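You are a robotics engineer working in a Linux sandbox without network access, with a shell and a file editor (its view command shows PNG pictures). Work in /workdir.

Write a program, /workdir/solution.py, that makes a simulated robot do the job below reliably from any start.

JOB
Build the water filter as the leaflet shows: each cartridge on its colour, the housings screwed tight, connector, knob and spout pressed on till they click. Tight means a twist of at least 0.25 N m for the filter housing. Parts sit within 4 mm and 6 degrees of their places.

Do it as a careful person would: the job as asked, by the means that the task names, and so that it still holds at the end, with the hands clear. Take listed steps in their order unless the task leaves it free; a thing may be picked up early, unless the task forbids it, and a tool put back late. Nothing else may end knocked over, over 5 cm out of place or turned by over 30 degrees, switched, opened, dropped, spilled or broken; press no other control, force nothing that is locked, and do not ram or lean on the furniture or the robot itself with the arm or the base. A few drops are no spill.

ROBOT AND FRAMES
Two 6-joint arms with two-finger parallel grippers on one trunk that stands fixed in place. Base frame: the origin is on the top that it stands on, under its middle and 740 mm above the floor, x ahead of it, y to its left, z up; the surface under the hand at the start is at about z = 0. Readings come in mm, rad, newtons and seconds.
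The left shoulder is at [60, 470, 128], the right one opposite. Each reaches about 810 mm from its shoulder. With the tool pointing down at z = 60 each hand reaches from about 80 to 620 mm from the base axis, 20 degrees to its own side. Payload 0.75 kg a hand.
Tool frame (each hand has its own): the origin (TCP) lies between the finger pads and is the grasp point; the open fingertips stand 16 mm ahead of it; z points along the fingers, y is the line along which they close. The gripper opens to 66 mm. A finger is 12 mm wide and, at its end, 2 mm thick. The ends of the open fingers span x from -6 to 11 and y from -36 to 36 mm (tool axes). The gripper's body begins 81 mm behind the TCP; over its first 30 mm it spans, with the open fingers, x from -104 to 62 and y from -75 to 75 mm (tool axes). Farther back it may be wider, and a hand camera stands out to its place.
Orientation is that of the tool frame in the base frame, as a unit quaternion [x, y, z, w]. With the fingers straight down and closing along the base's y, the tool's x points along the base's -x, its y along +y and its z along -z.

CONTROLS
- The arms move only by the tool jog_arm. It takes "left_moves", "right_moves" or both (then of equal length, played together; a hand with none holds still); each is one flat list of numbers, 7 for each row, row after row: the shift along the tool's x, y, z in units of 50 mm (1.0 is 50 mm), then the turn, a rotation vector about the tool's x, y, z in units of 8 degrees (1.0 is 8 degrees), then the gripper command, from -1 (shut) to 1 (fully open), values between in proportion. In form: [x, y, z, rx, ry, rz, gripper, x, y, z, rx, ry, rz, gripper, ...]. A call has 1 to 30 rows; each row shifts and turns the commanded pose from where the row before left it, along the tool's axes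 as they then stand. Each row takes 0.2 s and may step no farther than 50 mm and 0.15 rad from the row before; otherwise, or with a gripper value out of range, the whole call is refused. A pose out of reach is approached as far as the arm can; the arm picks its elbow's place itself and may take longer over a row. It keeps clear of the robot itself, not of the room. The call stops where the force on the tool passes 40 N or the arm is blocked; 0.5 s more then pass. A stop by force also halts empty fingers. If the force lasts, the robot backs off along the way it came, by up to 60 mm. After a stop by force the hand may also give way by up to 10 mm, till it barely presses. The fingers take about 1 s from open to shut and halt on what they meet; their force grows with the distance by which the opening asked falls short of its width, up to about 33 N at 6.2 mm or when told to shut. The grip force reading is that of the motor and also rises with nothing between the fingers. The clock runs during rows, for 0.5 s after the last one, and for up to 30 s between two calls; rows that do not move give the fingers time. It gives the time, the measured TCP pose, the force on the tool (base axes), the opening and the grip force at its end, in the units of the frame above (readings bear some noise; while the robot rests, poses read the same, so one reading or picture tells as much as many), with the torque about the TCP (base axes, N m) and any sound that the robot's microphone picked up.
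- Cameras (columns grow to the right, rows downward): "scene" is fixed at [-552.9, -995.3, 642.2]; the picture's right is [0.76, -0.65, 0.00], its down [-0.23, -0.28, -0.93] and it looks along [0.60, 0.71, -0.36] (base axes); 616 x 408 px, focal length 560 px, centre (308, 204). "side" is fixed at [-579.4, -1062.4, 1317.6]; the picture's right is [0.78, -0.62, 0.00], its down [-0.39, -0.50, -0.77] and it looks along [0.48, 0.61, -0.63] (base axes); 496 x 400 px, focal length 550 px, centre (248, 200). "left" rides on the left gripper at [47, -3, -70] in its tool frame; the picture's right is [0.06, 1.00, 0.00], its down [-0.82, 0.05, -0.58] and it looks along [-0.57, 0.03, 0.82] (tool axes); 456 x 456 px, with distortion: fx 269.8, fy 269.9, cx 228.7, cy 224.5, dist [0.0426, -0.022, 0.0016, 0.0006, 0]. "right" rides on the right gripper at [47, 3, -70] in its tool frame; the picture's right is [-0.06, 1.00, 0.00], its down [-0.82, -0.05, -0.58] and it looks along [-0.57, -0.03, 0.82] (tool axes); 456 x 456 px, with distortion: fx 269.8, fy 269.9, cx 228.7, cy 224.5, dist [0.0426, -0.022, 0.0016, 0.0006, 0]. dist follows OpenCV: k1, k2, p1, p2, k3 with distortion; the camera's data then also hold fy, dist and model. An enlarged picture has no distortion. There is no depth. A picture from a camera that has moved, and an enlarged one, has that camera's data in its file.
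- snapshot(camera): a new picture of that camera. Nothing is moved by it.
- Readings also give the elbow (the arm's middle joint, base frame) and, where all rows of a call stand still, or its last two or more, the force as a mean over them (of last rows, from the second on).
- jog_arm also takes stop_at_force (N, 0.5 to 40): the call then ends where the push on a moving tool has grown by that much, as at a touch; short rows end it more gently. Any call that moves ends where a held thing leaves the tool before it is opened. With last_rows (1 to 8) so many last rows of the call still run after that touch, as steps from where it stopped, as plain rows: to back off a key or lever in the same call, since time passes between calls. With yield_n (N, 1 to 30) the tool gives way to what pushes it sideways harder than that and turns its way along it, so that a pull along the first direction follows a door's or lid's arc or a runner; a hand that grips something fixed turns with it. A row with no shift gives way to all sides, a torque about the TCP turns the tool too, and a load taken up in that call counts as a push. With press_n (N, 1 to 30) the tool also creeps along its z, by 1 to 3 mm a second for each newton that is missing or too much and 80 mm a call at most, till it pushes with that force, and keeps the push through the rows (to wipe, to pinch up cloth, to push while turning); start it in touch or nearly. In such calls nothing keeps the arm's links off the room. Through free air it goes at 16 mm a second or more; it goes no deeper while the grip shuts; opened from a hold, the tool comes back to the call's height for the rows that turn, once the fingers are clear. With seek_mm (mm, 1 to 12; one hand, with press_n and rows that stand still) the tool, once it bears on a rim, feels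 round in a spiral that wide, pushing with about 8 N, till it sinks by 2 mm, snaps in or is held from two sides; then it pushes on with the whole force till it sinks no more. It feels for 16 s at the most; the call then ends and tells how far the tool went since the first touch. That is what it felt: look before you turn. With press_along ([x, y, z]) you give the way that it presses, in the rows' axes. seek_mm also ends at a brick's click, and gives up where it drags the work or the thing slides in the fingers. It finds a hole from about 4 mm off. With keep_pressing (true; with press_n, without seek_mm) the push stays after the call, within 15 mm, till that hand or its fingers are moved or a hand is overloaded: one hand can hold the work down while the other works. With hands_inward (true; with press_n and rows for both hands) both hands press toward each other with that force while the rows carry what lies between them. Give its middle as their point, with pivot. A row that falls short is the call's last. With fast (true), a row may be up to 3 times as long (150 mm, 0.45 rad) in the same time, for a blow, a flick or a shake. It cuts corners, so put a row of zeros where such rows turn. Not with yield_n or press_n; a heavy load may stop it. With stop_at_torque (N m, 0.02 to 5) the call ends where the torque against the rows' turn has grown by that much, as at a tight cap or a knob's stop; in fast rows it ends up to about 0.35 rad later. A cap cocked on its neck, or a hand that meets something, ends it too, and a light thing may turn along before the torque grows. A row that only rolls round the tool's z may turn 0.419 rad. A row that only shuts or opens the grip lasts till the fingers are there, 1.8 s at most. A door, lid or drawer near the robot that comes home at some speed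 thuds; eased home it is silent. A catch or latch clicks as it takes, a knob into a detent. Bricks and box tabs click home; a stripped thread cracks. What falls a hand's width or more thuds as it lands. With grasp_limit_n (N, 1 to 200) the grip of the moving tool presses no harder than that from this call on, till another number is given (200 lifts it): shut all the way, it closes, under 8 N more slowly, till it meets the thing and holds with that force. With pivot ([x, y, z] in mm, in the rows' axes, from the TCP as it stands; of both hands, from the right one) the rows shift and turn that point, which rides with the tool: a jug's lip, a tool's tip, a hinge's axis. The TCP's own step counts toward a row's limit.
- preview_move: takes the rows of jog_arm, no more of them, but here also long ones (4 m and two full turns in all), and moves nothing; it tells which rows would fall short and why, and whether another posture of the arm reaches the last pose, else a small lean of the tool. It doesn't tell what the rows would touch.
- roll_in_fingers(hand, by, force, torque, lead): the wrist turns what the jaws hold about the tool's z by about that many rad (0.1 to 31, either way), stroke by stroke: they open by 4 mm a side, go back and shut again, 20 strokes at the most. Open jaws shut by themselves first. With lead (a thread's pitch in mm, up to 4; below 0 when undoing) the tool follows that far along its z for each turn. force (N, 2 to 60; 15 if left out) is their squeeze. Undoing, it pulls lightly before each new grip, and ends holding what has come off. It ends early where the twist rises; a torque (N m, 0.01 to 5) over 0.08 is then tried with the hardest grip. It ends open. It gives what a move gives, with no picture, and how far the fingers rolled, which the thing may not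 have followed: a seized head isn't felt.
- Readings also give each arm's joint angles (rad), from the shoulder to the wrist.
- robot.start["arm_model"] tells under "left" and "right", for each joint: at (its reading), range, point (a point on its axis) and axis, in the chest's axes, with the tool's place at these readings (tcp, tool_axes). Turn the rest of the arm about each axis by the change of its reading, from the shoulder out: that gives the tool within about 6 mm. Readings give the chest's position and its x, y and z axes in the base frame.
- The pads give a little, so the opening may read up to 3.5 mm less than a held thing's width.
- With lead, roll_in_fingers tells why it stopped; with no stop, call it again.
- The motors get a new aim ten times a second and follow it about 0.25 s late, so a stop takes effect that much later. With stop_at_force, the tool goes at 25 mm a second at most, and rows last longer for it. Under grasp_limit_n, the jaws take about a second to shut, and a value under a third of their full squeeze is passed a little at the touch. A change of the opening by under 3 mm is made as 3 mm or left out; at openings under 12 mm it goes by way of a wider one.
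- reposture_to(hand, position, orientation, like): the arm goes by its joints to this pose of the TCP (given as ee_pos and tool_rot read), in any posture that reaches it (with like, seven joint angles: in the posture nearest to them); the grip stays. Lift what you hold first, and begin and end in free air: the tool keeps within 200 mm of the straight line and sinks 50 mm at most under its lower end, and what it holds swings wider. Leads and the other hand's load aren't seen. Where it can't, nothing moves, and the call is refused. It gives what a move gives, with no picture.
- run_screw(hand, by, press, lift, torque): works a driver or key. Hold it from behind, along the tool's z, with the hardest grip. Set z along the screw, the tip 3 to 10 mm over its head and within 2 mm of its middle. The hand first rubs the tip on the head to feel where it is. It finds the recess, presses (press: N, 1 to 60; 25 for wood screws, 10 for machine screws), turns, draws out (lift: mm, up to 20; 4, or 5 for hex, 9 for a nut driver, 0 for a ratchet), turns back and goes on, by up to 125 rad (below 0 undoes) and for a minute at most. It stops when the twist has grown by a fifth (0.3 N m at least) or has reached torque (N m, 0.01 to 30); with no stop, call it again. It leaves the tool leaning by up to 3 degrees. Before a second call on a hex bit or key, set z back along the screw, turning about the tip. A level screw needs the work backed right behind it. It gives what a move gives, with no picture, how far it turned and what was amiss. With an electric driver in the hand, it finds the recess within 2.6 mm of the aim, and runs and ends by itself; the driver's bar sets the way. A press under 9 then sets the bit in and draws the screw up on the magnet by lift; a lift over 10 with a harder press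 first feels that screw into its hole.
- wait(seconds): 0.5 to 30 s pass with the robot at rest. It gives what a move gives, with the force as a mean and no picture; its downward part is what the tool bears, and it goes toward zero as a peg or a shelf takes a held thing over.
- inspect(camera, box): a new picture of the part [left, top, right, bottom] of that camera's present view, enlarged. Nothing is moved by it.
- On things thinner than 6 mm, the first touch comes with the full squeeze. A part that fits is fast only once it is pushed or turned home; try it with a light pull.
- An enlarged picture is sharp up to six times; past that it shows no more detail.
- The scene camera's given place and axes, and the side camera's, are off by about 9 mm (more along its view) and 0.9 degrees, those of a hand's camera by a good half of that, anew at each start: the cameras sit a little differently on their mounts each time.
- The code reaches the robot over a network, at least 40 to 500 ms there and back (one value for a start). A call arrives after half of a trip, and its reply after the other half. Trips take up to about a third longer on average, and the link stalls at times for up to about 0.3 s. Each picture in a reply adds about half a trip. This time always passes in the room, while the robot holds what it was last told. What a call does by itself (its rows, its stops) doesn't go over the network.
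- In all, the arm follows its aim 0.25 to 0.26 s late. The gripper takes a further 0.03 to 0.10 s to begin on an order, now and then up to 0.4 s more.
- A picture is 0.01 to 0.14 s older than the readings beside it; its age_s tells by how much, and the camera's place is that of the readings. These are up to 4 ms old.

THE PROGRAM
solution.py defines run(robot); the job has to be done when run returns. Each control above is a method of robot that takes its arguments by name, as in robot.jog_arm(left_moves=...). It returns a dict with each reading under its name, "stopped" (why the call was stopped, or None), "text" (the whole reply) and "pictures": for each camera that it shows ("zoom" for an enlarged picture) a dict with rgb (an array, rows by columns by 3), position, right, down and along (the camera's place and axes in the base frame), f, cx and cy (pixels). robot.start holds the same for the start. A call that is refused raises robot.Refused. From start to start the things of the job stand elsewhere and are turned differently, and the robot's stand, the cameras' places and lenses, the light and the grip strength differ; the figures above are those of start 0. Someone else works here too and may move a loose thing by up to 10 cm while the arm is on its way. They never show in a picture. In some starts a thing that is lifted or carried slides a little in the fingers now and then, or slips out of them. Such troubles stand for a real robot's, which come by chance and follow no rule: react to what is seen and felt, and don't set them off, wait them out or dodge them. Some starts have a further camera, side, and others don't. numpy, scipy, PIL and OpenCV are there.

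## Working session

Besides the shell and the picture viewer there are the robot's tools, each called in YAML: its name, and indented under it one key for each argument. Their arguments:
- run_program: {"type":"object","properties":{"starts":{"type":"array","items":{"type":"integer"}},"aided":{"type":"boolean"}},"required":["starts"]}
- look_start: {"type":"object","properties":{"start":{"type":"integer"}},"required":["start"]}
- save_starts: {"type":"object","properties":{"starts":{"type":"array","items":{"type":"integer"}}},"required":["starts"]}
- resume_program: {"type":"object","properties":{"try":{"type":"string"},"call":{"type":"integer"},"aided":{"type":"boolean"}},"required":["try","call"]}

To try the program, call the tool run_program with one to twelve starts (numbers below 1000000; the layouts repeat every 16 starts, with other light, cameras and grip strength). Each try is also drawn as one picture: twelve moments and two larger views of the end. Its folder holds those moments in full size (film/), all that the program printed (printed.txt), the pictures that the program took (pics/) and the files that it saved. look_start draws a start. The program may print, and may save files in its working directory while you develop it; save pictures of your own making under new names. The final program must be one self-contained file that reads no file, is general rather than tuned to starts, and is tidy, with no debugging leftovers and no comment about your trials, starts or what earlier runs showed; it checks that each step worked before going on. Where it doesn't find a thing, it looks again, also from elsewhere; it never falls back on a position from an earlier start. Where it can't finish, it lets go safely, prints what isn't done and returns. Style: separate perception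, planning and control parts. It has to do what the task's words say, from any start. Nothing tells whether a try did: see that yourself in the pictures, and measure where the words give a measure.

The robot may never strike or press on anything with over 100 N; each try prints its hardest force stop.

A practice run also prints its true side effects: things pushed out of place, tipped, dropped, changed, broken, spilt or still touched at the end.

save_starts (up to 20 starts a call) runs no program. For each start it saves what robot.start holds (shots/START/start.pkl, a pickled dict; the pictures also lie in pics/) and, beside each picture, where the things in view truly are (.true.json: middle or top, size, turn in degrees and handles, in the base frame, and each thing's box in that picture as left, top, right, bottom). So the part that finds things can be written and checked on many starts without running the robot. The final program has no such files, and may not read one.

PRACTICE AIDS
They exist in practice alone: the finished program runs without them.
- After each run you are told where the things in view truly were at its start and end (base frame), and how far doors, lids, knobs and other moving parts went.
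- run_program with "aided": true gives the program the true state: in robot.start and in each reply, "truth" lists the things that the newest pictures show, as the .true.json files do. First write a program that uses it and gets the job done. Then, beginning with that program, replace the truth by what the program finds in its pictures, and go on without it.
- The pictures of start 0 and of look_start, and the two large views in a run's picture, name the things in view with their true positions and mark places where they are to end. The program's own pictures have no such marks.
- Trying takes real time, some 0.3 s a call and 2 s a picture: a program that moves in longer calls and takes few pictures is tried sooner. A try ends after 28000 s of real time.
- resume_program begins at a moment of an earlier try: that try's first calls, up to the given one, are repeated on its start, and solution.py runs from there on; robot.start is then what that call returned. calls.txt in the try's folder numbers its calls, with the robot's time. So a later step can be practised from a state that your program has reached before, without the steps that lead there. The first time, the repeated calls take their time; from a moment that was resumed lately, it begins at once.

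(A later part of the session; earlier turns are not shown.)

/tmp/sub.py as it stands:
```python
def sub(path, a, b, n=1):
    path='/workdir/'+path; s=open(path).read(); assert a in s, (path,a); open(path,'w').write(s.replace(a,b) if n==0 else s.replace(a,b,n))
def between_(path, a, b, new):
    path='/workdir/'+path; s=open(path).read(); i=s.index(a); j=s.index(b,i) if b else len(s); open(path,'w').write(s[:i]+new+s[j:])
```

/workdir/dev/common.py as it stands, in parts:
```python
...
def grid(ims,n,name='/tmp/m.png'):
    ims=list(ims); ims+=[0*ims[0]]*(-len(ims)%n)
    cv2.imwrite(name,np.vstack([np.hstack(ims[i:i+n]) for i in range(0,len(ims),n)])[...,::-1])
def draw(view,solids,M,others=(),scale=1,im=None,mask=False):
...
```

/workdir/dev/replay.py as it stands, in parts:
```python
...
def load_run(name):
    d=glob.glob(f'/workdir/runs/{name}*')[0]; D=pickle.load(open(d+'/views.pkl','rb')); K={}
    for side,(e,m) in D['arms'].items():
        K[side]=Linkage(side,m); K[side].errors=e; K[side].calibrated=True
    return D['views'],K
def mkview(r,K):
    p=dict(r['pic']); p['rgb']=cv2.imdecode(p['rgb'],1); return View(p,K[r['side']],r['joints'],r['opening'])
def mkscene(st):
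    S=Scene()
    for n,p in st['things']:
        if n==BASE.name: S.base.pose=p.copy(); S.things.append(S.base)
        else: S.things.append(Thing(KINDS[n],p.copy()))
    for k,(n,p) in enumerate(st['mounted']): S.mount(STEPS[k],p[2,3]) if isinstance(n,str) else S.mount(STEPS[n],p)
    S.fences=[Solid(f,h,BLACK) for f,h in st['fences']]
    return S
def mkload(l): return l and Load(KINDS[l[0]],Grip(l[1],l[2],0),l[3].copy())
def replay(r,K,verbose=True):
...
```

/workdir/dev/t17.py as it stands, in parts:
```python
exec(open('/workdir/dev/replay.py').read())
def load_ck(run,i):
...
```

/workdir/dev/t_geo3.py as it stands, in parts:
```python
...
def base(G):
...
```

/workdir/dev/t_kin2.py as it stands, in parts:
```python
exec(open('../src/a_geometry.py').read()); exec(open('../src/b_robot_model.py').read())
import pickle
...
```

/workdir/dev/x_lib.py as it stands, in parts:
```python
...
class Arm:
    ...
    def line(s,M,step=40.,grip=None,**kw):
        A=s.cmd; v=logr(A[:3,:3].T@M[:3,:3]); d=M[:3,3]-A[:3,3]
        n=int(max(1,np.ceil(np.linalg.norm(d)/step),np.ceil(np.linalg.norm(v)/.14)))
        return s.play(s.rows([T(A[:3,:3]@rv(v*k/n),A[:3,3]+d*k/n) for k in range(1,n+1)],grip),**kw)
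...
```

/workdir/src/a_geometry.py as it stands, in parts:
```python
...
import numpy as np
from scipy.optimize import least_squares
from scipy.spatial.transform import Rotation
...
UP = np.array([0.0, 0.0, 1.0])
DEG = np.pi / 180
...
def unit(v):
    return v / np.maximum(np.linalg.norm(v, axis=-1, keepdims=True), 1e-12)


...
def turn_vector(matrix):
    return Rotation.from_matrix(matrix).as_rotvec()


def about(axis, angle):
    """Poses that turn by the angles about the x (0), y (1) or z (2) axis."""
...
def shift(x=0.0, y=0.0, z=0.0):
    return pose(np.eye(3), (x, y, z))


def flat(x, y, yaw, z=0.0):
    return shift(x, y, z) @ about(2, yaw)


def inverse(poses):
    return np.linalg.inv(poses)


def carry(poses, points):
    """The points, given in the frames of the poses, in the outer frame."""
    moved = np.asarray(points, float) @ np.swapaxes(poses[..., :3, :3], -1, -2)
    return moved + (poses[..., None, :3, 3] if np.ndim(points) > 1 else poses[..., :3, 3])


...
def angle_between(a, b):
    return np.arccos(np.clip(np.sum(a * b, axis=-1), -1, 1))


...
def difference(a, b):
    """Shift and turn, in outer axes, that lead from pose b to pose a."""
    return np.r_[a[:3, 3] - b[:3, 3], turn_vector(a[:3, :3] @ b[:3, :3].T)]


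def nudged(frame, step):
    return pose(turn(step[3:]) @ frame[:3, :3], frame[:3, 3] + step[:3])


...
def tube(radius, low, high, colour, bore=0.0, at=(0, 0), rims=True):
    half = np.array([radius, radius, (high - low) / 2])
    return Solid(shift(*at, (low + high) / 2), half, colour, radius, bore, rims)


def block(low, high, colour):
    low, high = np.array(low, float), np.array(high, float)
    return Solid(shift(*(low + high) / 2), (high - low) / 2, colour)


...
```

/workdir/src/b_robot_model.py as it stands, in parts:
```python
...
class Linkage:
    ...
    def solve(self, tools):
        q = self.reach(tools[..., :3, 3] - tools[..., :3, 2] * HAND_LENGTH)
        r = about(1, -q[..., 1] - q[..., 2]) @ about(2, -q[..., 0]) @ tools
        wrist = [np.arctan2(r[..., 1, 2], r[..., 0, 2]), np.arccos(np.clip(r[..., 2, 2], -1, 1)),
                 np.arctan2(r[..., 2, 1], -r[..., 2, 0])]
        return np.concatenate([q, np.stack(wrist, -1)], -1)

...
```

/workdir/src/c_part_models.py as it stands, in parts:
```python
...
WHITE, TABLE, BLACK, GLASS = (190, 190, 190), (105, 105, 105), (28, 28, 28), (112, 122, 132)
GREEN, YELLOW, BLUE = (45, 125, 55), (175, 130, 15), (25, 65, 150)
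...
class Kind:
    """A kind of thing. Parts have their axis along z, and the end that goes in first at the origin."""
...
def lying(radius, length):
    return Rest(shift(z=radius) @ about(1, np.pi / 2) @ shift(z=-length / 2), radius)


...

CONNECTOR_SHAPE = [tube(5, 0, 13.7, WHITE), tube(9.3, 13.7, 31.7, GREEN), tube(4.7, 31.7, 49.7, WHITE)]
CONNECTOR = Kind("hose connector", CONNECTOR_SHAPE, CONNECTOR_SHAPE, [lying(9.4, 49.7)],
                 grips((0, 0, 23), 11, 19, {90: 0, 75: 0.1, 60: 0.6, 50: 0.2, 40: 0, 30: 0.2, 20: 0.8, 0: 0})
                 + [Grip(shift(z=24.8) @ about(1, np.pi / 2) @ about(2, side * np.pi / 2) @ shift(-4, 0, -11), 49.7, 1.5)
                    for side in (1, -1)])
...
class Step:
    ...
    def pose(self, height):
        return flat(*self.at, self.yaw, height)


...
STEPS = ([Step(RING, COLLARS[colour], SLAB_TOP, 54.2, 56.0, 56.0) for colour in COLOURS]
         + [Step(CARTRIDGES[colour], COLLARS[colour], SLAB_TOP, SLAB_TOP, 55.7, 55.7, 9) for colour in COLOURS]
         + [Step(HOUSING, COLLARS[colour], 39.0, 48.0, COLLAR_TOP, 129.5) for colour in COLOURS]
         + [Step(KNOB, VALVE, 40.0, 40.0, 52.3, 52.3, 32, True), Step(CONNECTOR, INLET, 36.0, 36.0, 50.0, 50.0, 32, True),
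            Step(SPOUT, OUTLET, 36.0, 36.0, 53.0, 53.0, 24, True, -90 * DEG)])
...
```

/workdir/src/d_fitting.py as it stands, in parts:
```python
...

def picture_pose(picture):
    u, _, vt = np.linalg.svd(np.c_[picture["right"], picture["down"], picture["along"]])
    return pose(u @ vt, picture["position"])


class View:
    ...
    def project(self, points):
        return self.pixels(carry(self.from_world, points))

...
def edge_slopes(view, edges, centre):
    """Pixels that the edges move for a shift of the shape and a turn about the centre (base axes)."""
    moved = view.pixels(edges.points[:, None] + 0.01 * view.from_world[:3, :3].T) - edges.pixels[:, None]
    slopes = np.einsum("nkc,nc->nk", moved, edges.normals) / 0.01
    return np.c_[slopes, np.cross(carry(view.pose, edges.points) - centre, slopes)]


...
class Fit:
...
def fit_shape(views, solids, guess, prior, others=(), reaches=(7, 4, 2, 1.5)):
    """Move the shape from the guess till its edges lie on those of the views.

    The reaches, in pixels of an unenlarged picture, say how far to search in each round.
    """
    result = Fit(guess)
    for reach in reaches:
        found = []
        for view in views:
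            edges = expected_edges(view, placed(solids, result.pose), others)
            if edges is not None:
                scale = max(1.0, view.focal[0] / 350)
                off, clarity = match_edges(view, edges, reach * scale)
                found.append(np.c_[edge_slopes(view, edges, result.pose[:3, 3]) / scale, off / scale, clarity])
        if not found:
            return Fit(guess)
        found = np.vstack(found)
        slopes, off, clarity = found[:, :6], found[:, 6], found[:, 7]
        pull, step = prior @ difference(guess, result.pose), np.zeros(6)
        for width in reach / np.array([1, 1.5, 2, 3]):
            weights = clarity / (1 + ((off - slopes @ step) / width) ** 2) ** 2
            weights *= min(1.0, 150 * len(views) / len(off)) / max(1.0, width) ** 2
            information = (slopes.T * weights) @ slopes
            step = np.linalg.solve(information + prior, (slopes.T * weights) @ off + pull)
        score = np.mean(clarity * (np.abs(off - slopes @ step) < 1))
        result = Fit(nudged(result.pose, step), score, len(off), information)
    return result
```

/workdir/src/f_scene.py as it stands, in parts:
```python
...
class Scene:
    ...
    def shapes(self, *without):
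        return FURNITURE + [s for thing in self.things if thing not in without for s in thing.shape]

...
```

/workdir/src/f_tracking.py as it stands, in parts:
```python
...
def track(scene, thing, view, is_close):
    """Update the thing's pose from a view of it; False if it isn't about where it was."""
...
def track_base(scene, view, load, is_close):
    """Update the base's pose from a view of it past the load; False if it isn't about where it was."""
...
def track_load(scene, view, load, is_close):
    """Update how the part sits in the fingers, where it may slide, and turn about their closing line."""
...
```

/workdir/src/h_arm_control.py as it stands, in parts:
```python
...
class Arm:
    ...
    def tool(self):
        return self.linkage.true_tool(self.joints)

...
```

View /tmp/m.png

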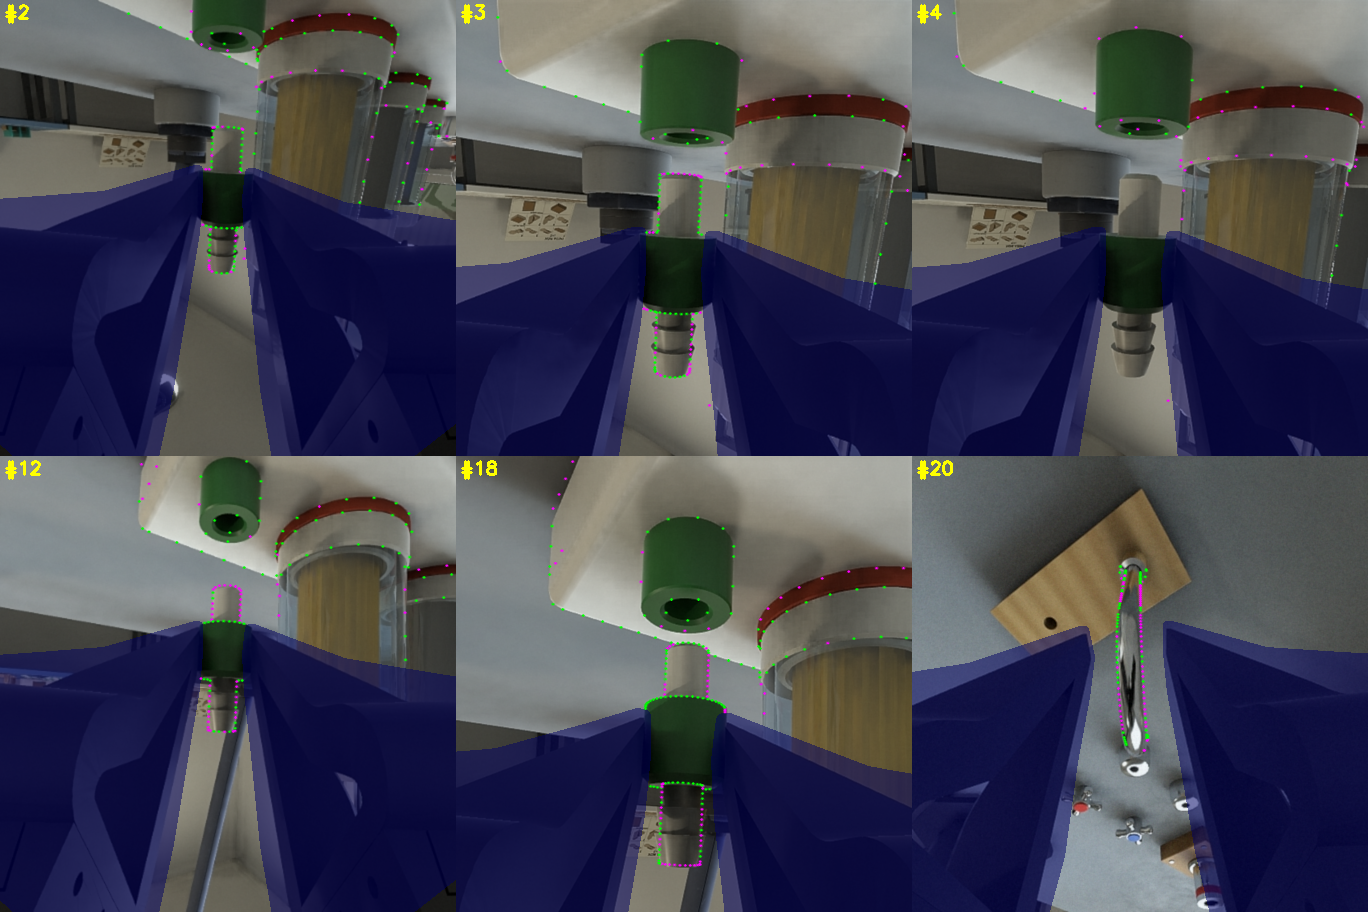

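```bash
cd /workdir; grep -l seek_mm dev/*.py runs/*/solution.py; grep -h -B2 -A4 seek_mm dev/*.py | cut -c1-220 | head -50; sed -n '/^      10[0-4][0-9]/p' runs/037_start3/trace.txt | head -48
```

```text
dev/e15.py
runs/025_start3/solution.py
    robot.start=robot.wait(seconds=.5); R=Arm(robot,'right'); R.grip=-1
    shift(R,[0,0,-3]); tell(R,'a'); where(robot,'filter spout',[280,-116])
    r=R.play(R.rows([R.cmd]*8),press_n=16,seek_mm=5); tell(R,'seek'); print({k:v for k,v in r.items() if k not in('truth','text','pictures') and not k.startswith(('left','right','chest'))}); where(robot,'filter spout',[2
    if not r.get('heard'): press(R,(0,0,125),name='filter spout',at=[280,-116],n=14); zoom_at(robot,R,(R.pose@[0,0,110,1])[:3],100)
    unload(R); grip(R,opening(40)); tell(R,'open'); shift(R,[0,0,90]); shot(robot,R); where(robot,'filter spout',[280,-116])
      1000 adv4.2 left3.8 off1.2 tw0.3 push0(3) lag-4.7 lat6 w36.6
      1001 adv2.1 left2.9 off1.2 tw0.4 push0(3) lag-3.6 lat4 w36.6
      1002 adv1.6 left2.1 off2.1 tw0.5 push0(3) lag-2.8 lat1 w36.6
      1003 adv1.5 left0.5 off1.2 tw0.5 push-1(1) lag-2.8 lat4 w36.6
      1004 adv0.0 left-0.4 off0.2 tw0.5 push-2(1) lag-3.7 lat5 w36.6
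      1006 adv7.0 left45.1 off1.8 tw0.6 push-15(-1) lag12.4 lat4 w17.4
      1007 adv7.0 left44.7 off3.6 tw1.3 push-12(2) lag19.0 lat5 w17.4
      1008 adv7.2 left43.0 off1.8 tw0.9 push-10(4) lag24.5 lat1 w17.4
      1009 adv8.6 left37.0 off0.6 tw0.4 push-9(5) lag27.2 lat1 w17.4
      1010 adv13.4 left23.8 off1.1 tw0.2 push-0(4) lag27.4 lat1 w17.4
      1011 adv23.8 left-0.5 off1.8 tw0.3 push-0(4) lag26.9 lat1 w17.4
      1014 adv8.6 left30.5 off1.0 tw0.7 push-12(2) lag1.0 lat2 w17.4
      1015 adv3.6 left26.4 off1.3 tw0.3 push0(2) lag0.5 lat0 w17.4
      1016 adv1.5 left25.6 off1.4 tw0.4 push-1(1) lag1.1 lat1 w17.4
      1017 adv1.5 left22.6 off1.6 tw0.5 push0(2) lag-0.4 lat1 w17.4
      1018 adv0.0 left21.9 off1.4 tw0.4 push-0(2) lag-1.0 lat0 w17.4
      1020 adv2.5 left18.9 off1.1 tw0.7 push-0(2) lag-1.7 lat1 w17.4
      1021 adv1.6 left16.5 off0.9 tw0.2 push1(3) lag-2.5 lat3 w17.4
      1022 adv0.0 left16.4 off0.8 tw0.2 push-1(2) lag-2.6 lat4 w17.4
      1023 adv0.0 left16.2 off0.3 tw0.1 push-1(2) lag-2.8 lat6 w17.4
      1024 adv2.0 left15.1 off0.1 tw0.2 push-1(1) lag-1.9 lat7 w17.4
      1025 adv2.0 left13.8 off0.4 tw0.1 push2(4) lag-1.2 lat4 w17.4
      1026 adv1.6 left13.5 off0.5 tw0.2 push3(5) lag0.1 lat5 w17.4
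      1027 adv1.5 left13.4 off0.7 tw0.1 push6(9) lag1.5 lat4 w17.4
      1028 adv1.5 left13.4 off0.7 tw0.2 push8(10) lag3.0 lat2 w17.4
      1029 adv7.0 left18.5 off0.7 tw0.2 push-15(-1) lag3.9 lat5 w17.4
      1030 adv7.1 left15.9 off1.4 tw0.5 push-10(4) lag8.5 lat5 w17.4
      1031 adv9.1 left7.9 off2.1 tw0.5 push-9(5) lag9.6 lat2 w17.4
      1032 adv7.9 left0.2 off1.1 tw0.6 push-0(4) lag9.8 lat1 w17.4
      1033 adv4.3 left32.6 off0.7 tw0.2 push-3(-1) lag-4.7 lat1 w17.4
      1034 adv4.7 left31.3 off2.4 tw1.0 push0(2) lag-1.3 lat0 w17.4
      1035 adv4.0 left29.2 off1.8 tw1.0 push-0(2) lag0.6 lat1 w17.4
      1036 adv2.8 left25.3 off0.4 tw0.4 push-0(2) lag-0.5 lat1 w17.4
      1037 adv1.5 left24.6 off0.4 tw0.2 push0(3) lag0.3 lat1 w17.4
      1039 adv2.5 left22.5 off0.9 tw0.1 push-0(2) lag0.8 lat1 w17.4
      1040 adv2.5 left19.2 off0.8 tw0.0 push-0(2) lag-0.0 lat0 w17.4
      1041 adv1.8 left17.0 off1.0 tw0.2 push-1(1) lag-0.5 lat2 w17.4
      1042 adv1.5 left15.6 off1.2 tw0.4 push-1(1) lag-0.4 lat3 w17.4
      1043 adv0.0 left14.9 off1.4 tw0.5 push0(2) lag-1.0 lat5 w17.4
      1044 adv0.0 left14.3 off0.2 tw0.4 push-0(2) lag-1.6 lat6 w17.4
      1045 adv1.8 left13.6 off0.4 tw0.5 push4(5) lag-0.5 lat7 w17.4
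      1046 adv1.5 left13.5 off0.6 tw0.4 push5(6) lag0.9 lat4 w17.4
      1047 adv1.5 left13.6 off1.0 tw0.4 push7(9) lag2.4 lat4 w17.4
      1048 adv7.0 left18.4 off1.1 tw0.4 push-14(0) lag4.6 lat1 w17.4
      1049 adv7.0 left15.3 off0.6 tw0.8 push-10(4) lag8.5 lat3 w17.4
```

```bash
cd /workdir; cat runs/025_start3/printed.txt | cut -c1-400 | head -30; sed -n '/def run(/,$p' runs/025_start3/solution.py | tail -12 | cut -c1-300
```

```text
a pos [ 307.8 -115.3  175.1] lag [-0.4 -0.6  0.1] f [5.2 7.6 1.5] w 8.7 33.2 []
   TRUTH filter spout [280.0, -117.0, 134.0] -90.0 1 [54.0, 214.0]
seek pos [ 304.6 -110.3  171.4] lag [-3.5  4.4 -3.7] f [-3.9 -7.7  9.6] w 9.0 33.4 ['the right tool went since the first touch: [-3.2, 4.9, -3.0]']
{'stopped': None, 't': 61.1, 'the right tool went since the first touch': [-3.2, 4.9, -3.0]}
   TRUTH filter spout [279.0, -119.0, 134.0] -80.0 3 [54.0, 214.0]
0 [ 308.1 -107.5   46.4] [-0.5 -3.3 13.6] [-3.4  4.6 -1.7] None None
1 [ 308.9 -105.6   46.6] [-1.8 -5.7 15.2] [-3.7  4.6  0.4] None None
2 [ 310.  -104.1   46.4] [-1.7 -6.5 15.7] [-3.2  5.2  2.2] None None
   TRUTH filter spout [281.0, -118.0, 134.0] -78.0 4 [53.0, 215.0]
3 [ 311.2 -102.2   46. ] [-0.3 -5.5 18.8] [-2.8  6.3  3.7] None None
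4 [ 312.6 -100.4   45.9] [ 1.3 -1.4 19.6] [-2.7  7.1  5.6] None None
5 [313.2 -99.3  45.6] [-2.1 -7.  19.9] [-3.6  6.1  7.2] None None
   TRUTH filter spout [283.0, -117.0, 135.0] -75.0 6 [53.0, 217.0]
6 [314.3 -98.   45.6] [-0.7 -5.1 21. ] [-3.2  6.9  9.2] None None
7 [316.1 -96.9  44.9] [-0.3 -5.5 22.4] [-2.6  7.1 10.4] None None
8 [317.  -95.8  44.6] [-2.1 -6.9 23.8] [-2.8  7.2 12.1] None None
   TRUTH filter spout [285.0, -117.0, 136.0] -72.0 8 [52.0, 219.0]
9 [318.4 -95.3  44.2] [-1.1 -6.6 23.8] [-1.7  7.7 13.7] None None
10 [320.4 -94.5  43.7] [-1.1 -6.3 25.5] [-0.5  7.8 15.1] None None
11 [322.8 -93.   43.4] [ 0.3 -2.5 28.6] [ 0.6  8.3 16.7] None None
   TRUTH filter spout [290.0, -118.0, 137.0] -67.0 9 [52.0, 222.0]
12 [324.6 -95.4  37.6] [ 0.1 -6.1 24.7] [ 1.7  6.  13. ] None None
13 [324.7 -95.3  37.4] [-0.1 -6.2 25.7] [ 0.9  5.8 14.8] None None
   TRUTH filter spout [292.0, -117.0, 137.0] -69.0 10 [52.0, 223.0]
unloaded 8 pos [ 311.2 -109.1  162.2] lag [ -5.1   6.7 -12.3] f [ 1.9 -0.8  1.5] w 8.7 32.8 []
open pos [ 308.4 -107.3  162.1] lag [ -7.9   8.5 -12.4] f [1.  1.4 0.3] w 39.6 0.1 []
   TRUTH filter spout [282.0, -119.0, 116.0] -79.0 2 [34.0, 197.0]
def run(robot):
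    robot.start=robot.wait(seconds=.5); R=Arm(robot,'right'); R.grip=-1
    shift(R,[0,0,-3]); tell(R,'a'); where(robot,'filter spout',[280,-116])
    r=R.play(R.rows([R.cmd]*8),press_n=16,seek_mm=5); tell(R,'seek'); print({k:v for k,v in r.items() if k not in('truth','text','pictures') and not k.startswith(('left','right','chest'))}); where(robot,'filter spout',[280,-116]); zoom_at(robot,R,(R.pose@[0,0,110,1])[:3],100)
    if not r.get('heard'): press(R,(0,0,125),name='filter spout',at=[280,-116],n=14); zoom_at(robot,R,(R.pose@[0,0,110,1])[:3],100)
    unload(R); grip(R,opening(40)); tell(R,'open'); shift(R,[0,0,90]); shot(robot,R); where(robot,'filter spout',[280,-116])
```

```bash
cd /workdir/dev; cat > t18.py <<'EOF'
exec(open('/workdir/dev/replay.py').read())
R,K=load_run('037'); ims=[]
for n in (1,11,3):
    v=mkview(R[n],K); name,st,a,b=R[n]['uses'][-1]; S=mkscene(st)
    if name=='track': t=S.things[a]; track(S,t,v,b); P=t.pose
    else: l=mkload(a); track_load(S,v,l,b); P=v.tool@l.pose
    # rectify on the plane through the axis that faces the camera
    z=P[:3,2]; e=v.pose[:3,3]-P[:3,3]; x=unit(np.cross(z,e))
    g=np.stack(np.meshgrid(np.arange(-14,14,1/14),np.arange(56,-6,-1/14)),-1)
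    px=v.project(P[:3,3]+g[...,:1]*x+g[...,1:]*z); im=cv2.remap(v.rgb,px[...,0].astype('f4'),px[...,1].astype('f4'),cv2.INTER_CUBIC)
    im=np.clip(im*1.4,0,255).astype('u1')
    for zz in range(0,55,5): cv2.line(im,(0,int((56-zz)*14)),(25,int((56-zz)*14)),(255,255,0),1); cv2.putText(im,str(zz),(28,int((56-zz)*14)+4),0,.4,(255,255,0),1)
    for r in (-9.3,-5,5,9.3): im[::6,int((r+14)*14)]=(255,0,255)
    ims.append(im); print(np.degrees(angle_between(unit(e-25*z),z)),np.linalg.norm(e-25*z),v.focal)
grid(ims,3)
EOF
python3 t18.py
```

```text
91.90878597592543 131.27574098459675 [568.4 568.4]
71.68952662257107 128.17632044449172 [563.4 563.4]
98.74319954708523 96.29702861816513 [376.6 376.6]
```

View /tmp/m.png

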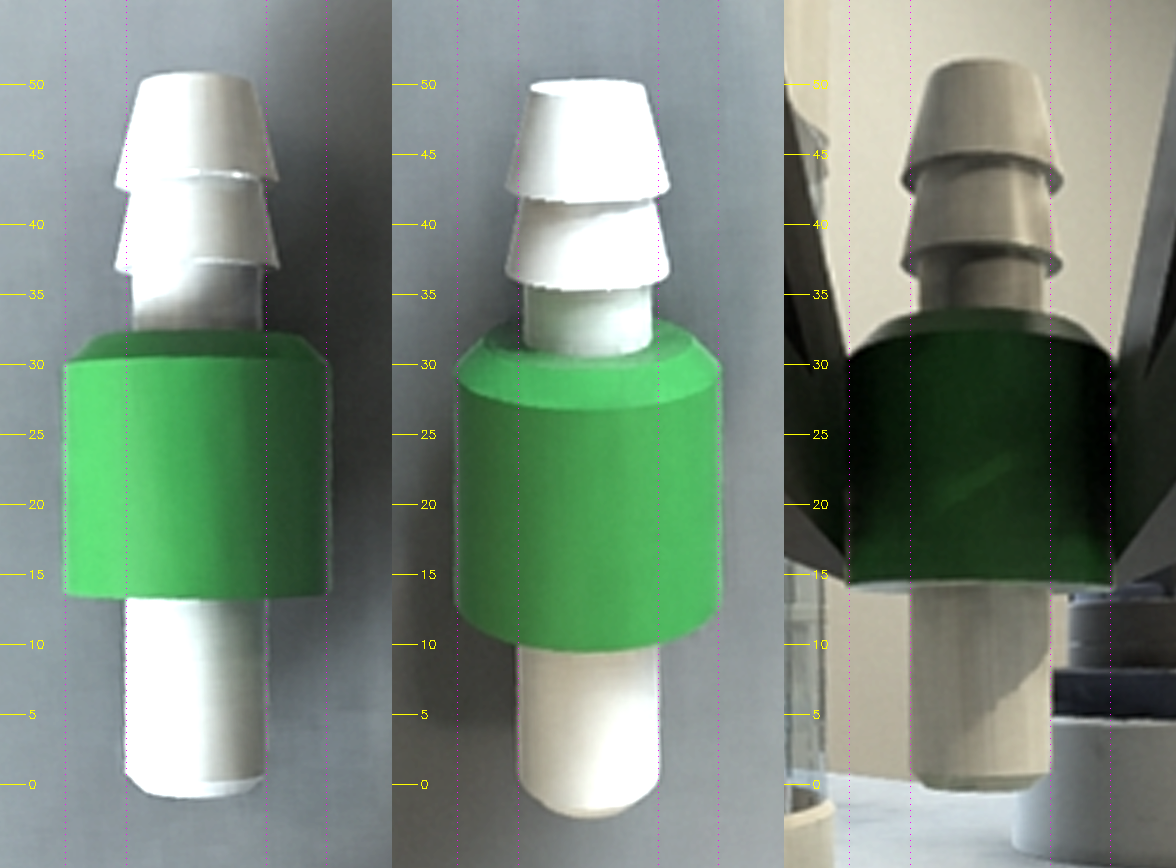

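```bash
cd /workdir/dev; cat > t19.py <<'EOF'
exec(open('/workdir/dev/replay.py').read())
if os.environ.get('PATCH'): exec(os.environ['PATCH'])
def tr_of(r,name,p):
    t=[x for x in r['truth'] if x['name']==name]
    return min(t,key=lambda x:np.linalg.norm(np.array(x['centre'])-p)) if t else None
for run in sys.argv[1:]:
    R,K=load_run(run); cur=None; tb=None
    for n,r in enumerate(R):
        u=r.get('uses',[]); names=[x[0] for x in u]
        tb=tr_of(r,'filter base',0) or tb
        if not u or names[0]!='track_base' or u[0][2] is None: cur=None; continue
        v=mkview(r,K); S=mkscene(u[0][1]); l=mkload(u[0][2])
        if cur: S.base.pose,l.pose=cur
        ok=track_base(S,v,l,u[0][3]),track_load(S,v,l,u[0][3]); cur=S.base.pose,l.pose
        P=v.tool@l.pose; H={'sealing ring':5,'filter housing':102,'flow knob':21,'hose connector':50,'filter spout':0}.get(l.kind.name,96)
        mid=carry(P,[0,0,H/2]); t=tr_of(r,l.kind.name,mid)
        if t is None or not H: continue
        st=min((s for s in STEPS if s.kind is l.kind),key=lambda s:np.linalg.norm((S.base.pose@s.pose(0))[:2,3]-mid[:2]))
        TB=flat(*tb['centre'][:2],tb['yaw']*DEG); e=carry(inverse(S.base.pose),mid)-carry(inverse(TB),t['centre'])
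        eb=carry(S.base.pose,[*st.at,50])-carry(TB,[*st.at,50]); el=mid-t['centre']
        sight=carry(inverse(S.base.pose),v.pose[:3,3])-[*st.at,50]; a=unit(sight*[1,1,0])
        print(run,n,l.kind.name[-9:],ok,'close' if u[0][3] else 'far  ','along %.1f side %.1f z %.1f'%(e@a,np.cross(a,e)[2],e[2]),'elev %.0f'%np.degrees(np.arcsin(unit(sight)[2])),eb.round(1),el.round(1),'tilt %.1f/%s'%(np.degrees(angle_between(P[:3,2],UP)),t['tilt']))
EOF
python3 t19.py 037 036 033 032 > /tmp/old.txt; cat /tmp/old.txt
```

```text
037 2 connector (True, True) far   along -1.5 side -0.2 z -0.8 elev 19 [ 1.1 -1.4  0.4] [-0.2 -2.8 -0.4] tilt 0.7/0
037 3 connector (True, True) close along -1.8 side 0.4 z 0.0 elev 10 [ 1.8 -0.8  0.3] [-0.1 -2.1  0.3] tilt 0.2/1
037 4 connector (False, True) close along -2.4 side -0.8 z -0.4 elev 13 [ 1.8 -0.8  0.3] [ 0.3 -3.4 -0.1] tilt 1.0/2
037 5 connector (True, True) close along -4.4 side 0.7 z 0.3 elev 12 [ 2.  -1.1  0.7] [-2. -4.  1.] tilt 1.2/2
037 6 connector (False, True) close along -4.7 side 0.1 z -0.2 elev 12 [ 2.  -1.1  0.7] [-1.7 -4.6  0.4] tilt 1.2/2
037 7 connector (False, True) close along -4.3 side 0.1 z -0.4 elev 12 [ 2.  -1.1  0.7] [-1.4 -4.4  0.3] tilt 1.6/2
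037 8 connector (True, True) close along -4.0 side 0.0 z 0.3 elev 12 [ 1.2 -1.7  0.1] [-2.  -4.6  0.4] tilt 1.3/2
037 12 connector (True, True) far   along -0.7 side 0.3 z -0.2 elev 34 [ 1.3 -1.1  0.8] [ 0.5 -1.3  0.6] tilt 1.2/2
037 13 connector (True, True) close along -2.7 side -0.4 z -0.4 elev 27 [ 1.6 -0.9  0.6] [-0.7 -2.8  0.2] tilt 2.6/1
037 14 connector (True, True) close along -1.4 side -0.2 z -0.2 elev 28 [ 1.6 -0.9  0.6] [ 0.3 -2.   0.4] tilt 0.5/3
037 15 connector (True, True) close along -2.0 side 0.5 z -0.5 elev 31 [ 1.5 -1.   0.6] [-0.6 -1.9  0.1] tilt 2.8/4
037 16 connector (True, True) close along -2.7 side 0.1 z -0.9 elev 29 [ 1.6 -1.2  0.7] [-1.  -2.7 -0.2] tilt 1.0/2
037 17 connector (True, True) close along -2.3 side 0.2 z -0.5 elev 28 [ 1.4 -1.2  0.5] [-0.9 -2.4  0. ] tilt 0.9/2
037 18 connector (True, True) close along -2.5 side 0.1 z -1.2 elev 28 [ 1.4 -0.8  0.6] [-1.  -2.2 -0.6] tilt 0.4/1
036 2 r housing (True, True) far   along -0.9 side 0.2 z -0.6 elev 79 [ 1.6 -2.   0.3] [ 3.1 -2.3 -0.3] tilt 1.5/2
036 3 r housing (True, True) close along -0.2 side 0.6 z -0.4 elev 69 [ 2.8 -1.2 -0.2] [ 3.2 -1.9 -0.6] tilt 0.5/0
036 20 r housing (True, True) far   along -3.1 side -0.4 z -3.0 elev 84 [ 0.5 -1.3  1. ] [-1.8 -3.7 -2. ] tilt 1.1/2
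036 21 r housing (True, True) close along 0.1 side -1.7 z -3.9 elev 80 [ 0.2 -1.9  1.4] [ 1.3 -3.3 -2.5] tilt 5.5/1
036 27 r housing (True, True) far   along -1.9 side 0.0 z -1.8 elev 77 [ 2.7 -2.4  0. ] [ 1.3 -1.9 -1.8] tilt 1.1/1
036 28 r housing (True, True) close along -1.4 side -0.1 z -0.3 elev 65 [ 1.9 -1.8 -0.8] [ 0.9 -1.2 -1.1] tilt 0.1/1
036 35 flow knob (True, True) far   along -0.5 side 0.1 z -1.6 elev 74 [ 1.6 -1.5  0.1] [ 1.5 -0.8 -1.5] tilt 0.9/1
036 36 flow knob (True, True) close along -0.8 side 0.4 z -1.0 elev 65 [ 1.4 -1.5  0. ] [ 1.9 -0.6 -1. ] tilt 0.4/0
033 2 cartridge (True, True) far   along -0.0 side 0.4 z 0.2 elev 79 [ 0.6 -1.  -0.4] [ 0.3 -1.3 -0.2] tilt 1.5/2
033 3 cartridge (True, True) close along 0.2 side 0.1 z 0.1 elev 75 [ 0.8 -0.9  0.1] [ 0.5 -0.9  0.3] tilt 0.2/0
033 7 cartridge (True, True) far   along -0.1 side -0.2 z 0.1 elev 73 [ 2.2 -1.5 -0.6] [ 2.3 -1.5 -0.5] tilt 1.4/2
033 8 cartridge (True, True) close along 0.2 side 0.1 z -0.1 elev 67 [ 2.  -1.1 -0.5] [ 1.9 -0.9 -0.6] tilt 0.3/0
033 12 r housing (False, False) far   along -2.3 side 0.5 z 0.5 elev 67 [ 1.5 -1.5 -0.9] [ 3.8 -1.5 -0.4] tilt 1.4/2
033 16 r housing (False, False) far   along -1.5 side -1.6 z 0.3 elev 66 [ 2.5 -2.5 -0.9] [ 4.2 -1.1 -0.6] tilt 1.9/2
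032 33 ling ring (True, True) far   along -0.4 side -0.2 z -0.7 elev 69 [ 1.4 -1.  -0.3] [ 1.8 -1.1 -1. ] tilt 1.2/1
032 34 ling ring (True, True) close along -0.5 side 0.2 z -0.8 elev 66 [ 1.4 -0.9 -0.5] [ 1.7 -1.4 -1.3] tilt 8.2/8
032 38 ling ring (True, True) far   along -0.9 side -0.4 z -0.9 elev 71 [ 0.5 -1.1 -0. ] [ 1.1 -1.  -0.9] tilt 1.3/1
032 39 ling ring (True, True) close along -0.4 side -0.5 z -0.4 elev 66 [ 0.7 -0.8 -0.1] [ 1.1 -0.3 -0.5] tilt 8.0/8
032 43 ling ring (True, True) far   along -0.4 side -0.7 z -0.1 elev 70 [ 2.3 -0.6 -0.8] [ 3.  -0.8 -0.9] tilt 4.0/3
032 44 ling ring (True, True) close along -0.4 side 0.3 z -0.9 elev 66 [ 2.4 -0.8 -1.1] [ 2.2 -1.2 -2. ] tilt 7.7/7
032 48 cartridge (True, True) far   along -0.2 side 0.0 z 0.1 elev 79 [ 0.8 -1.3 -0.7] [ 0.7 -1.3 -0.6] tilt 0.8/0
032 49 cartridge (True, True) close along 0.1 side 0.8 z -1.0 elev 75 [ 0.7 -1.1 -0.6] [ 1.1 -1.6 -1.6] tilt 0.2/0
```

```bash
cd /workdir; cat > /tmp/e.py <<'EOF'
exec(open('/tmp/sub.py').read())
sub('src/a_geometry.py','''def block(low, high''','''def cone(radii, low, high, colour):
    """A cone with these radii at its ends, as a pile of thin tubes."""
    levels = np.linspace(low, high, 4)
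    return [tube(radius, a, b, colour, rims=False) for radius, a, b in zip(np.linspace(*radii, 7)[1::2], levels, levels[1:])]


def block(low, high''')
sub('src/c_part_models.py','''CONNECTOR_SHAPE = [tube(5, 0, 13.7, WHITE), tube(9.3, 13.7, 31.7, GREEN), tube(4.7, 31.7, 49.7, WHITE)]
CONNECTOR = Kind("hose connector", CONNECTOR_SHAPE, CONNECTOR_SHAPE, [lying(9.4, 49.7)],''','''CONNECTOR_SHAPE = [tube(4.1, 0, 0.8, WHITE), tube(5, 0.8, 14, WHITE), tube(9.4, 14, 30, GREEN), tube(7.5, 30, 32, GREEN),
                   tube(4.6, 32, 37, WHITE), *cone((5.8, 4.6), 37, 43, WHITE), *cone((5.8, 4.1), 43, 49.5, WHITE),
                   tube(4.0, 49.5, 50, WHITE)]
CONNECTOR = Kind("hose connector", CONNECTOR_SHAPE,
                 [tube(5, 0, 14, WHITE), tube(9.4, 14, 32, GREEN), tube(5, 32, 50, WHITE)], [lying(9.4, 50)],''')
sub('src/c_part_models.py','shift(z=24.8) @ about(1, np.pi / 2) @ about(2, side * np.pi / 2) @ shift(-4, 0, -11), 49.7','shift(z=25) @ about(1, np.pi / 2) @ about(2, side * np.pi / 2) @ shift(-4, 0, -11), 50')
sub('src/d_fitting.py','''    """Pixels that the edges move for a shift of the shape and a turn about the centre (base axes)."""''','''    """Pixels that the edges move for a shift of the shape, a turn about the centre (base axes) and a swelling."""''')
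sub('src/d_fitting.py','''centre, slopes)]''','''centre, slopes), np.linalg.norm(slopes, axis=1)]''')
between_('src/d_fitting.py','''        slopes, off, clarity = found''',None,'''        slopes, off, clarity = found[:, :7], found[:, 7], found[:, 8]
        pull, step = np.r_[prior @ difference(guess, result.pose), 0], np.zeros(7)
        for width in reach / np.array([1, 1.5, 2, 3]):
            weights = clarity / (1 + ((off - slopes @ step) / width) ** 2) ** 2
            weights *= min(1.0, 150 * len(views) / len(off)) / max(1.0, width) ** 2
            information = (slopes.T * weights) @ slopes
            step = np.linalg.solve(information + block_diag(prior, SWELLING ** -2), (slopes.T * weights) @ off + pull)
        score = np.mean(clarity * (np.abs(off - slopes @ step) < 1))
        result = Fit(nudged(result.pose, step[:6]), score, len(off), information[:6, :6])
    return result
''')
sub('src/d_fitting.py','''

def picture_pose''','''
# How much thicker or thinner than its model a thing may look, which mustn't be taken for a change of distance.
SWELLING = 0.15


def picture_pose''')
sub('src/a_geometry.py','from scipy.optimize','from scipy.linalg import block_diag\nfrom scipy.optimize')
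EOF
python3 /tmp/e.py; cd dev; PATCH='SWELLING=0.001' python3 t19.py 037 | cut -c1-140; python3 t19.py 037 036 033 032 | cut -c1-140
```

```text
037 2 connector (True, True) far   along -1.5 side -0.0 z -0.7 elev 19 [ 1.1 -1.4  0.4] [-0.4 -2.7 -0.2] tilt 0.9/0
037 3 connector (True, True) close along -1.3 side 0.5 z -0.1 elev 10 [ 1.8 -0.8  0.3] [ 0.2 -1.6  0.3] tilt 0.6/1
037 4 connector (True, True) close along -3.5 side -0.9 z 0.2 elev 12 [ 1.3 -1.2  0.4] [-0.9 -4.6  0.6] tilt 0.8/2
037 5 connector (True, True) close along -3.6 side 0.4 z 0.5 elev 13 [ 1.3 -1.3  0.4] [-1.8 -3.7  0.9] tilt 0.8/2
037 6 connector (False, True) close along -3.8 side -0.3 z -0.1 elev 13 [ 1.3 -1.3  0.4] [-1.4 -4.4  0.3] tilt 0.8/2
037 7 connector (True, True) close along -3.3 side -0.2 z 0.3 elev 12 [ 1.4 -1.4 -0.1] [-1.  -4.1  0.2] tilt 1.2/2
037 8 connector (True, True) close along -3.5 side -0.1 z 0.2 elev 12 [ 1.1 -1.6  0.1] [-1.7 -4.4  0.3] tilt 1.0/2
037 12 connector (True, True) far   along -0.2 side 0.3 z -0.3 elev 34 [ 1.3 -1.1  0.7] [ 0.9 -1.2  0.5] tilt 1.1/2
037 13 connector (True, True) close along -2.4 side -0.5 z -0.6 elev 27 [ 1.5 -1.   0.5] [-0.6 -2.8 -0.1] tilt 2.2/1
037 14 connector (True, True) close along -2.3 side -0.2 z -0.9 elev 28 [ 1.5 -0.9  0.5] [-0.6 -2.5 -0.4] tilt 2.6/3
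037 15 connector (True, True) close along -2.4 side 0.4 z -0.9 elev 31 [ 1.5 -1.   0.6] [-0.9 -2.1 -0.3] tilt 4.2/4
037 16 connector (True, True) close along -2.3 side 0.0 z -1.0 elev 29 [ 1.6 -1.2  0.7] [-0.6 -2.7 -0.4] tilt 1.6/2
037 17 connector (True, True) close along -2.1 side 0.2 z -0.7 elev 28 [ 1.4 -1.2  0.5] [-0.6 -2.3 -0.2] tilt 1.4/2
037 18 connector (True, True) close along -2.0 side 0.1 z -1.3 elev 28 [ 1.5 -0.8  0.7] [-0.5 -2.  -0.6] tilt 0.5/1
037 2 connector (True, True) far   along -0.8 side 0.3 z -0.7 elev 19 [ 0.9 -1.9  0.4] [-0.1 -2.5 -0.3] tilt 0.3/0
037 3 connector (True, True) close along -0.1 side 0.4 z 0.4 elev 11 [ 0.8 -1.8 -0.2] [ 0.2 -1.5  0.2] tilt 0.8/1
037 4 connector (True, True) close along -3.0 side -0.7 z 0.4 elev 13 [ 1.  -1.9  0.2] [-0.9 -4.6  0.6] tilt 0.8/2
037 5 connector (True, True) close along -3.2 side 0.6 z 0.7 elev 13 [ 1.1 -1.8  0.2] [-1.8 -3.7  0.9] tilt 0.8/2
037 6 connector (False, True) close along -3.5 side -0.1 z 0.1 elev 13 [ 1.1 -1.8  0.2] [-1.5 -4.4  0.3] tilt 0.7/2
037 7 connector (True, True) close along -3.5 side -0.4 z 0.3 elev 12 [ 1.4 -1.2 -0. ] [-1.1 -4.2  0.2] tilt 1.2/2
037 8 connector (True, True) close along -3.8 side -0.1 z 0.1 elev 12 [ 1.2 -1.5  0.1] [-1.7 -4.4  0.3] tilt 1.0/2
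037 12 connector (True, True) far   along 0.1 side 0.4 z -0.2 elev 34 [ 1.2 -1.3  0.7] [ 1.  -1.1  0.5] tilt 1.0/2
037 13 connector (True, True) close along -2.8 side -0.4 z -0.7 elev 27 [ 1.6 -1.   0.6] [-0.8 -3.  -0.1] tilt 1.9/1
037 14 connector (True, True) close along -2.3 side -0.2 z -0.8 elev 28 [ 1.4 -0.9  0.5] [-0.6 -2.4 -0.2] tilt 1.7/3
037 15 connector (True, True) close along -2.3 side 0.4 z -0.8 elev 31 [ 1.4 -1.1  0.5] [-1.  -2.2 -0.3] tilt 4.0/4
037 16 connector (True, True) close along -2.6 side -0.0 z -1.0 elev 29 [ 1.5 -1.2  0.7] [-0.9 -2.8 -0.3] tilt 1.6/2
037 17 connector (True, True) close along -2.2 side 0.2 z -0.7 elev 28 [ 1.4 -1.2  0.5] [-0.8 -2.4 -0.2] tilt 1.4/2
037 18 connector (True, True) close along -2.6 side 0.0 z -1.5 elev 28 [ 1.4 -0.8  0.7] [-1.1 -2.3 -0.8] tilt 0.8/1
036 2 r housing (True, True) far   along -1.0 side 0.1 z -0.6 elev 79 [ 1.6 -2.   0.4] [ 2.9 -2.1 -0.2] tilt 1.4/2
036 3 r housing (True, True) close along 0.2 side 0.6 z 0.4 elev 69 [ 2.7 -1.2 -0.1] [ 2.7 -2.   0.3] tilt 0.5/0
036 20 r housing (True, True) far   along -3.9 side -0.2 z -3.4 elev 84 [ 0.5 -1.4  0.9] [-2.6 -4.1 -2.5] tilt 1.4/2
036 21 r housing (True, True) close along -3.2 side 0.5 z -4.3 elev 80 [ 0.2 -1.9  1.3] [-2.7 -3.8 -3. ] tilt 1.0/1
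036 27 r housing (True, True) far   along -6.2 side 0.3 z -3.0 elev 77 [ 2.7 -2.4  0. ] [-1.9  1.  -3. ] tilt 1.4/1
036 28 r housing (False, False) close along -6.5 side 0.4 z -2.4 elev 66 [ 2.7 -2.4  0. ] [-2.2  1.7 -2.4] tilt 1.3/1
036 35 flow knob (True, True) far   along -0.5 side 0.0 z -1.7 elev 74 [ 1.6 -1.5  0.1] [ 1.5 -0.8 -1.6] tilt 0.9/1
036 36 flow knob (True, True) close along -1.6 side 0.3 z -1.6 elev 66 [ 1.4 -2.1  0.4] [ 2.  -0.5 -1.2] tilt 0.4/0
033 2 cartridge (True, True) far   along 0.0 side 0.4 z 0.3 elev 79 [ 0.6 -1.  -0.6] [ 0.4 -1.3 -0.2] tilt 1.4/2
033 3 cartridge (True, True) close along 0.2 side 0.1 z 0.3 elev 75 [ 0.8 -0.9 -0. ] [ 0.5 -0.9  0.3] tilt 0.2/0
033 7 cartridge (True, True) far   along -0.0 side -0.3 z 0.3 elev 73 [ 2.2 -1.5 -0.6] [ 2.2 -1.4 -0.4] tilt 1.4/2
033 8 cartridge (True, True) close along 0.5 side -0.0 z 0.2 elev 67 [ 2.  -1.1 -0.5] [ 1.8 -0.6 -0.3] tilt 0.3/0
033 12 r housing (False, False) far   along -2.3 side 0.5 z 0.5 elev 67 [ 1.5 -1.5 -0.9] [ 3.8 -1.5 -0.4] tilt 1.4/2
033 16 r housing (False, False) far   along -1.5 side -1.6 z 0.3 elev 66 [ 2.5 -2.5 -0.9] [ 4.2 -1.1 -0.6] tilt 1.9/2
032 33 ling ring (True, True) far   along -0.6 side -0.2 z -0.9 elev 69 [ 1.3 -1.1 -0.2] [ 1.8 -1.1 -1.1] tilt 1.0/1
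032 34 ling ring (True, True) close along -0.6 side 0.2 z -1.0 elev 66 [ 1.4 -0.9 -0.6] [ 1.8 -1.4 -1.6] tilt 7.9/8
032 38 ling ring (True, True) far   along -0.9 side -0.4 z -1.0 elev 71 [ 0.5 -1.1  0. ] [ 1.2 -0.9 -1. ] tilt 1.2/1
032 39 ling ring (True, True) close along -0.4 side -0.5 z -0.6 elev 66 [ 0.7 -0.8 -0.1] [ 1.2 -0.3 -0.7] tilt 7.8/8
032 43 ling ring (True, True) far   along -0.4 side -0.9 z -0.5 elev 70 [ 2.2 -0.7 -0.8] [ 3.1 -0.9 -1.2] tilt 3.7/3
032 44 ling ring (True, True) close along -0.5 side 0.2 z -1.3 elev 66 [ 2.4 -0.8 -1. ] [ 2.2 -1.3 -2.3] tilt 7.6/7
032 48 cartridge (True, True) far   along -0.2 side 0.1 z -0.1 elev 79 [ 0.7 -1.3 -0.4] [ 0.7 -1.3 -0.6] tilt 0.8/0
032 49 cartridge (True, True) close along 0.0 side 0.8 z -1.1 elev 75 [ 0.7 -1.1 -0.7] [ 1.1 -1.6 -1.7] tilt 0.3/0
```

```bash
cd /workdir/dev; cat > t18.py <<'EOF'
exec(open('/workdir/dev/replay.py').read())
R,K=load_run('037'); ims=[]
for n in (3,5,13,18):
    v=mkview(R[n],K); name,st,a,b=R[n]['uses'][-1]; S=mkscene(st)
    l=mkload(a); track_load(S,v,l,b); P=v.tool@l.pose
    im=draw(v,l.kind.shape,P,S.shapes(),scale=3); c=(v.project(carry(P,[0,0,25]))*3).astype(int)
    im=cv2.copyMakeBorder(im,400,400,400,400,0)[c[1]:c[1]+800,c[0]+240:c[0]+560]
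    ims.append(np.clip(im*1.3,0,255).astype('u1')); print(l.pose[:3,3],turn_vector(l.pose[:3,:3])/DEG,[ (x['centre'],x['tilt']) for x in R[n]['truth'] if x['name']=='hose connector'])
grid(ims,4)
EOF
python3 t18.py
```

```text
[23.81  0.45 18.98] [   0.17 -110.95   -0.18] [([295.0, 218.0, 83.0], 1)]
[21.95  0.61 21.44] [   0.18 -112.31   -0.14] [([297.0, 218.0, 86.0], 2)]
[18.21  0.37 28.62] [  -0.48 -130.69   -0.64] [([296.0, 218.0, 85.0], 1)]
[21.04  0.55 29.43] [  -0.21 -128.89   -0.09] [([298.0, 218.0, 86.0], 1)]
```

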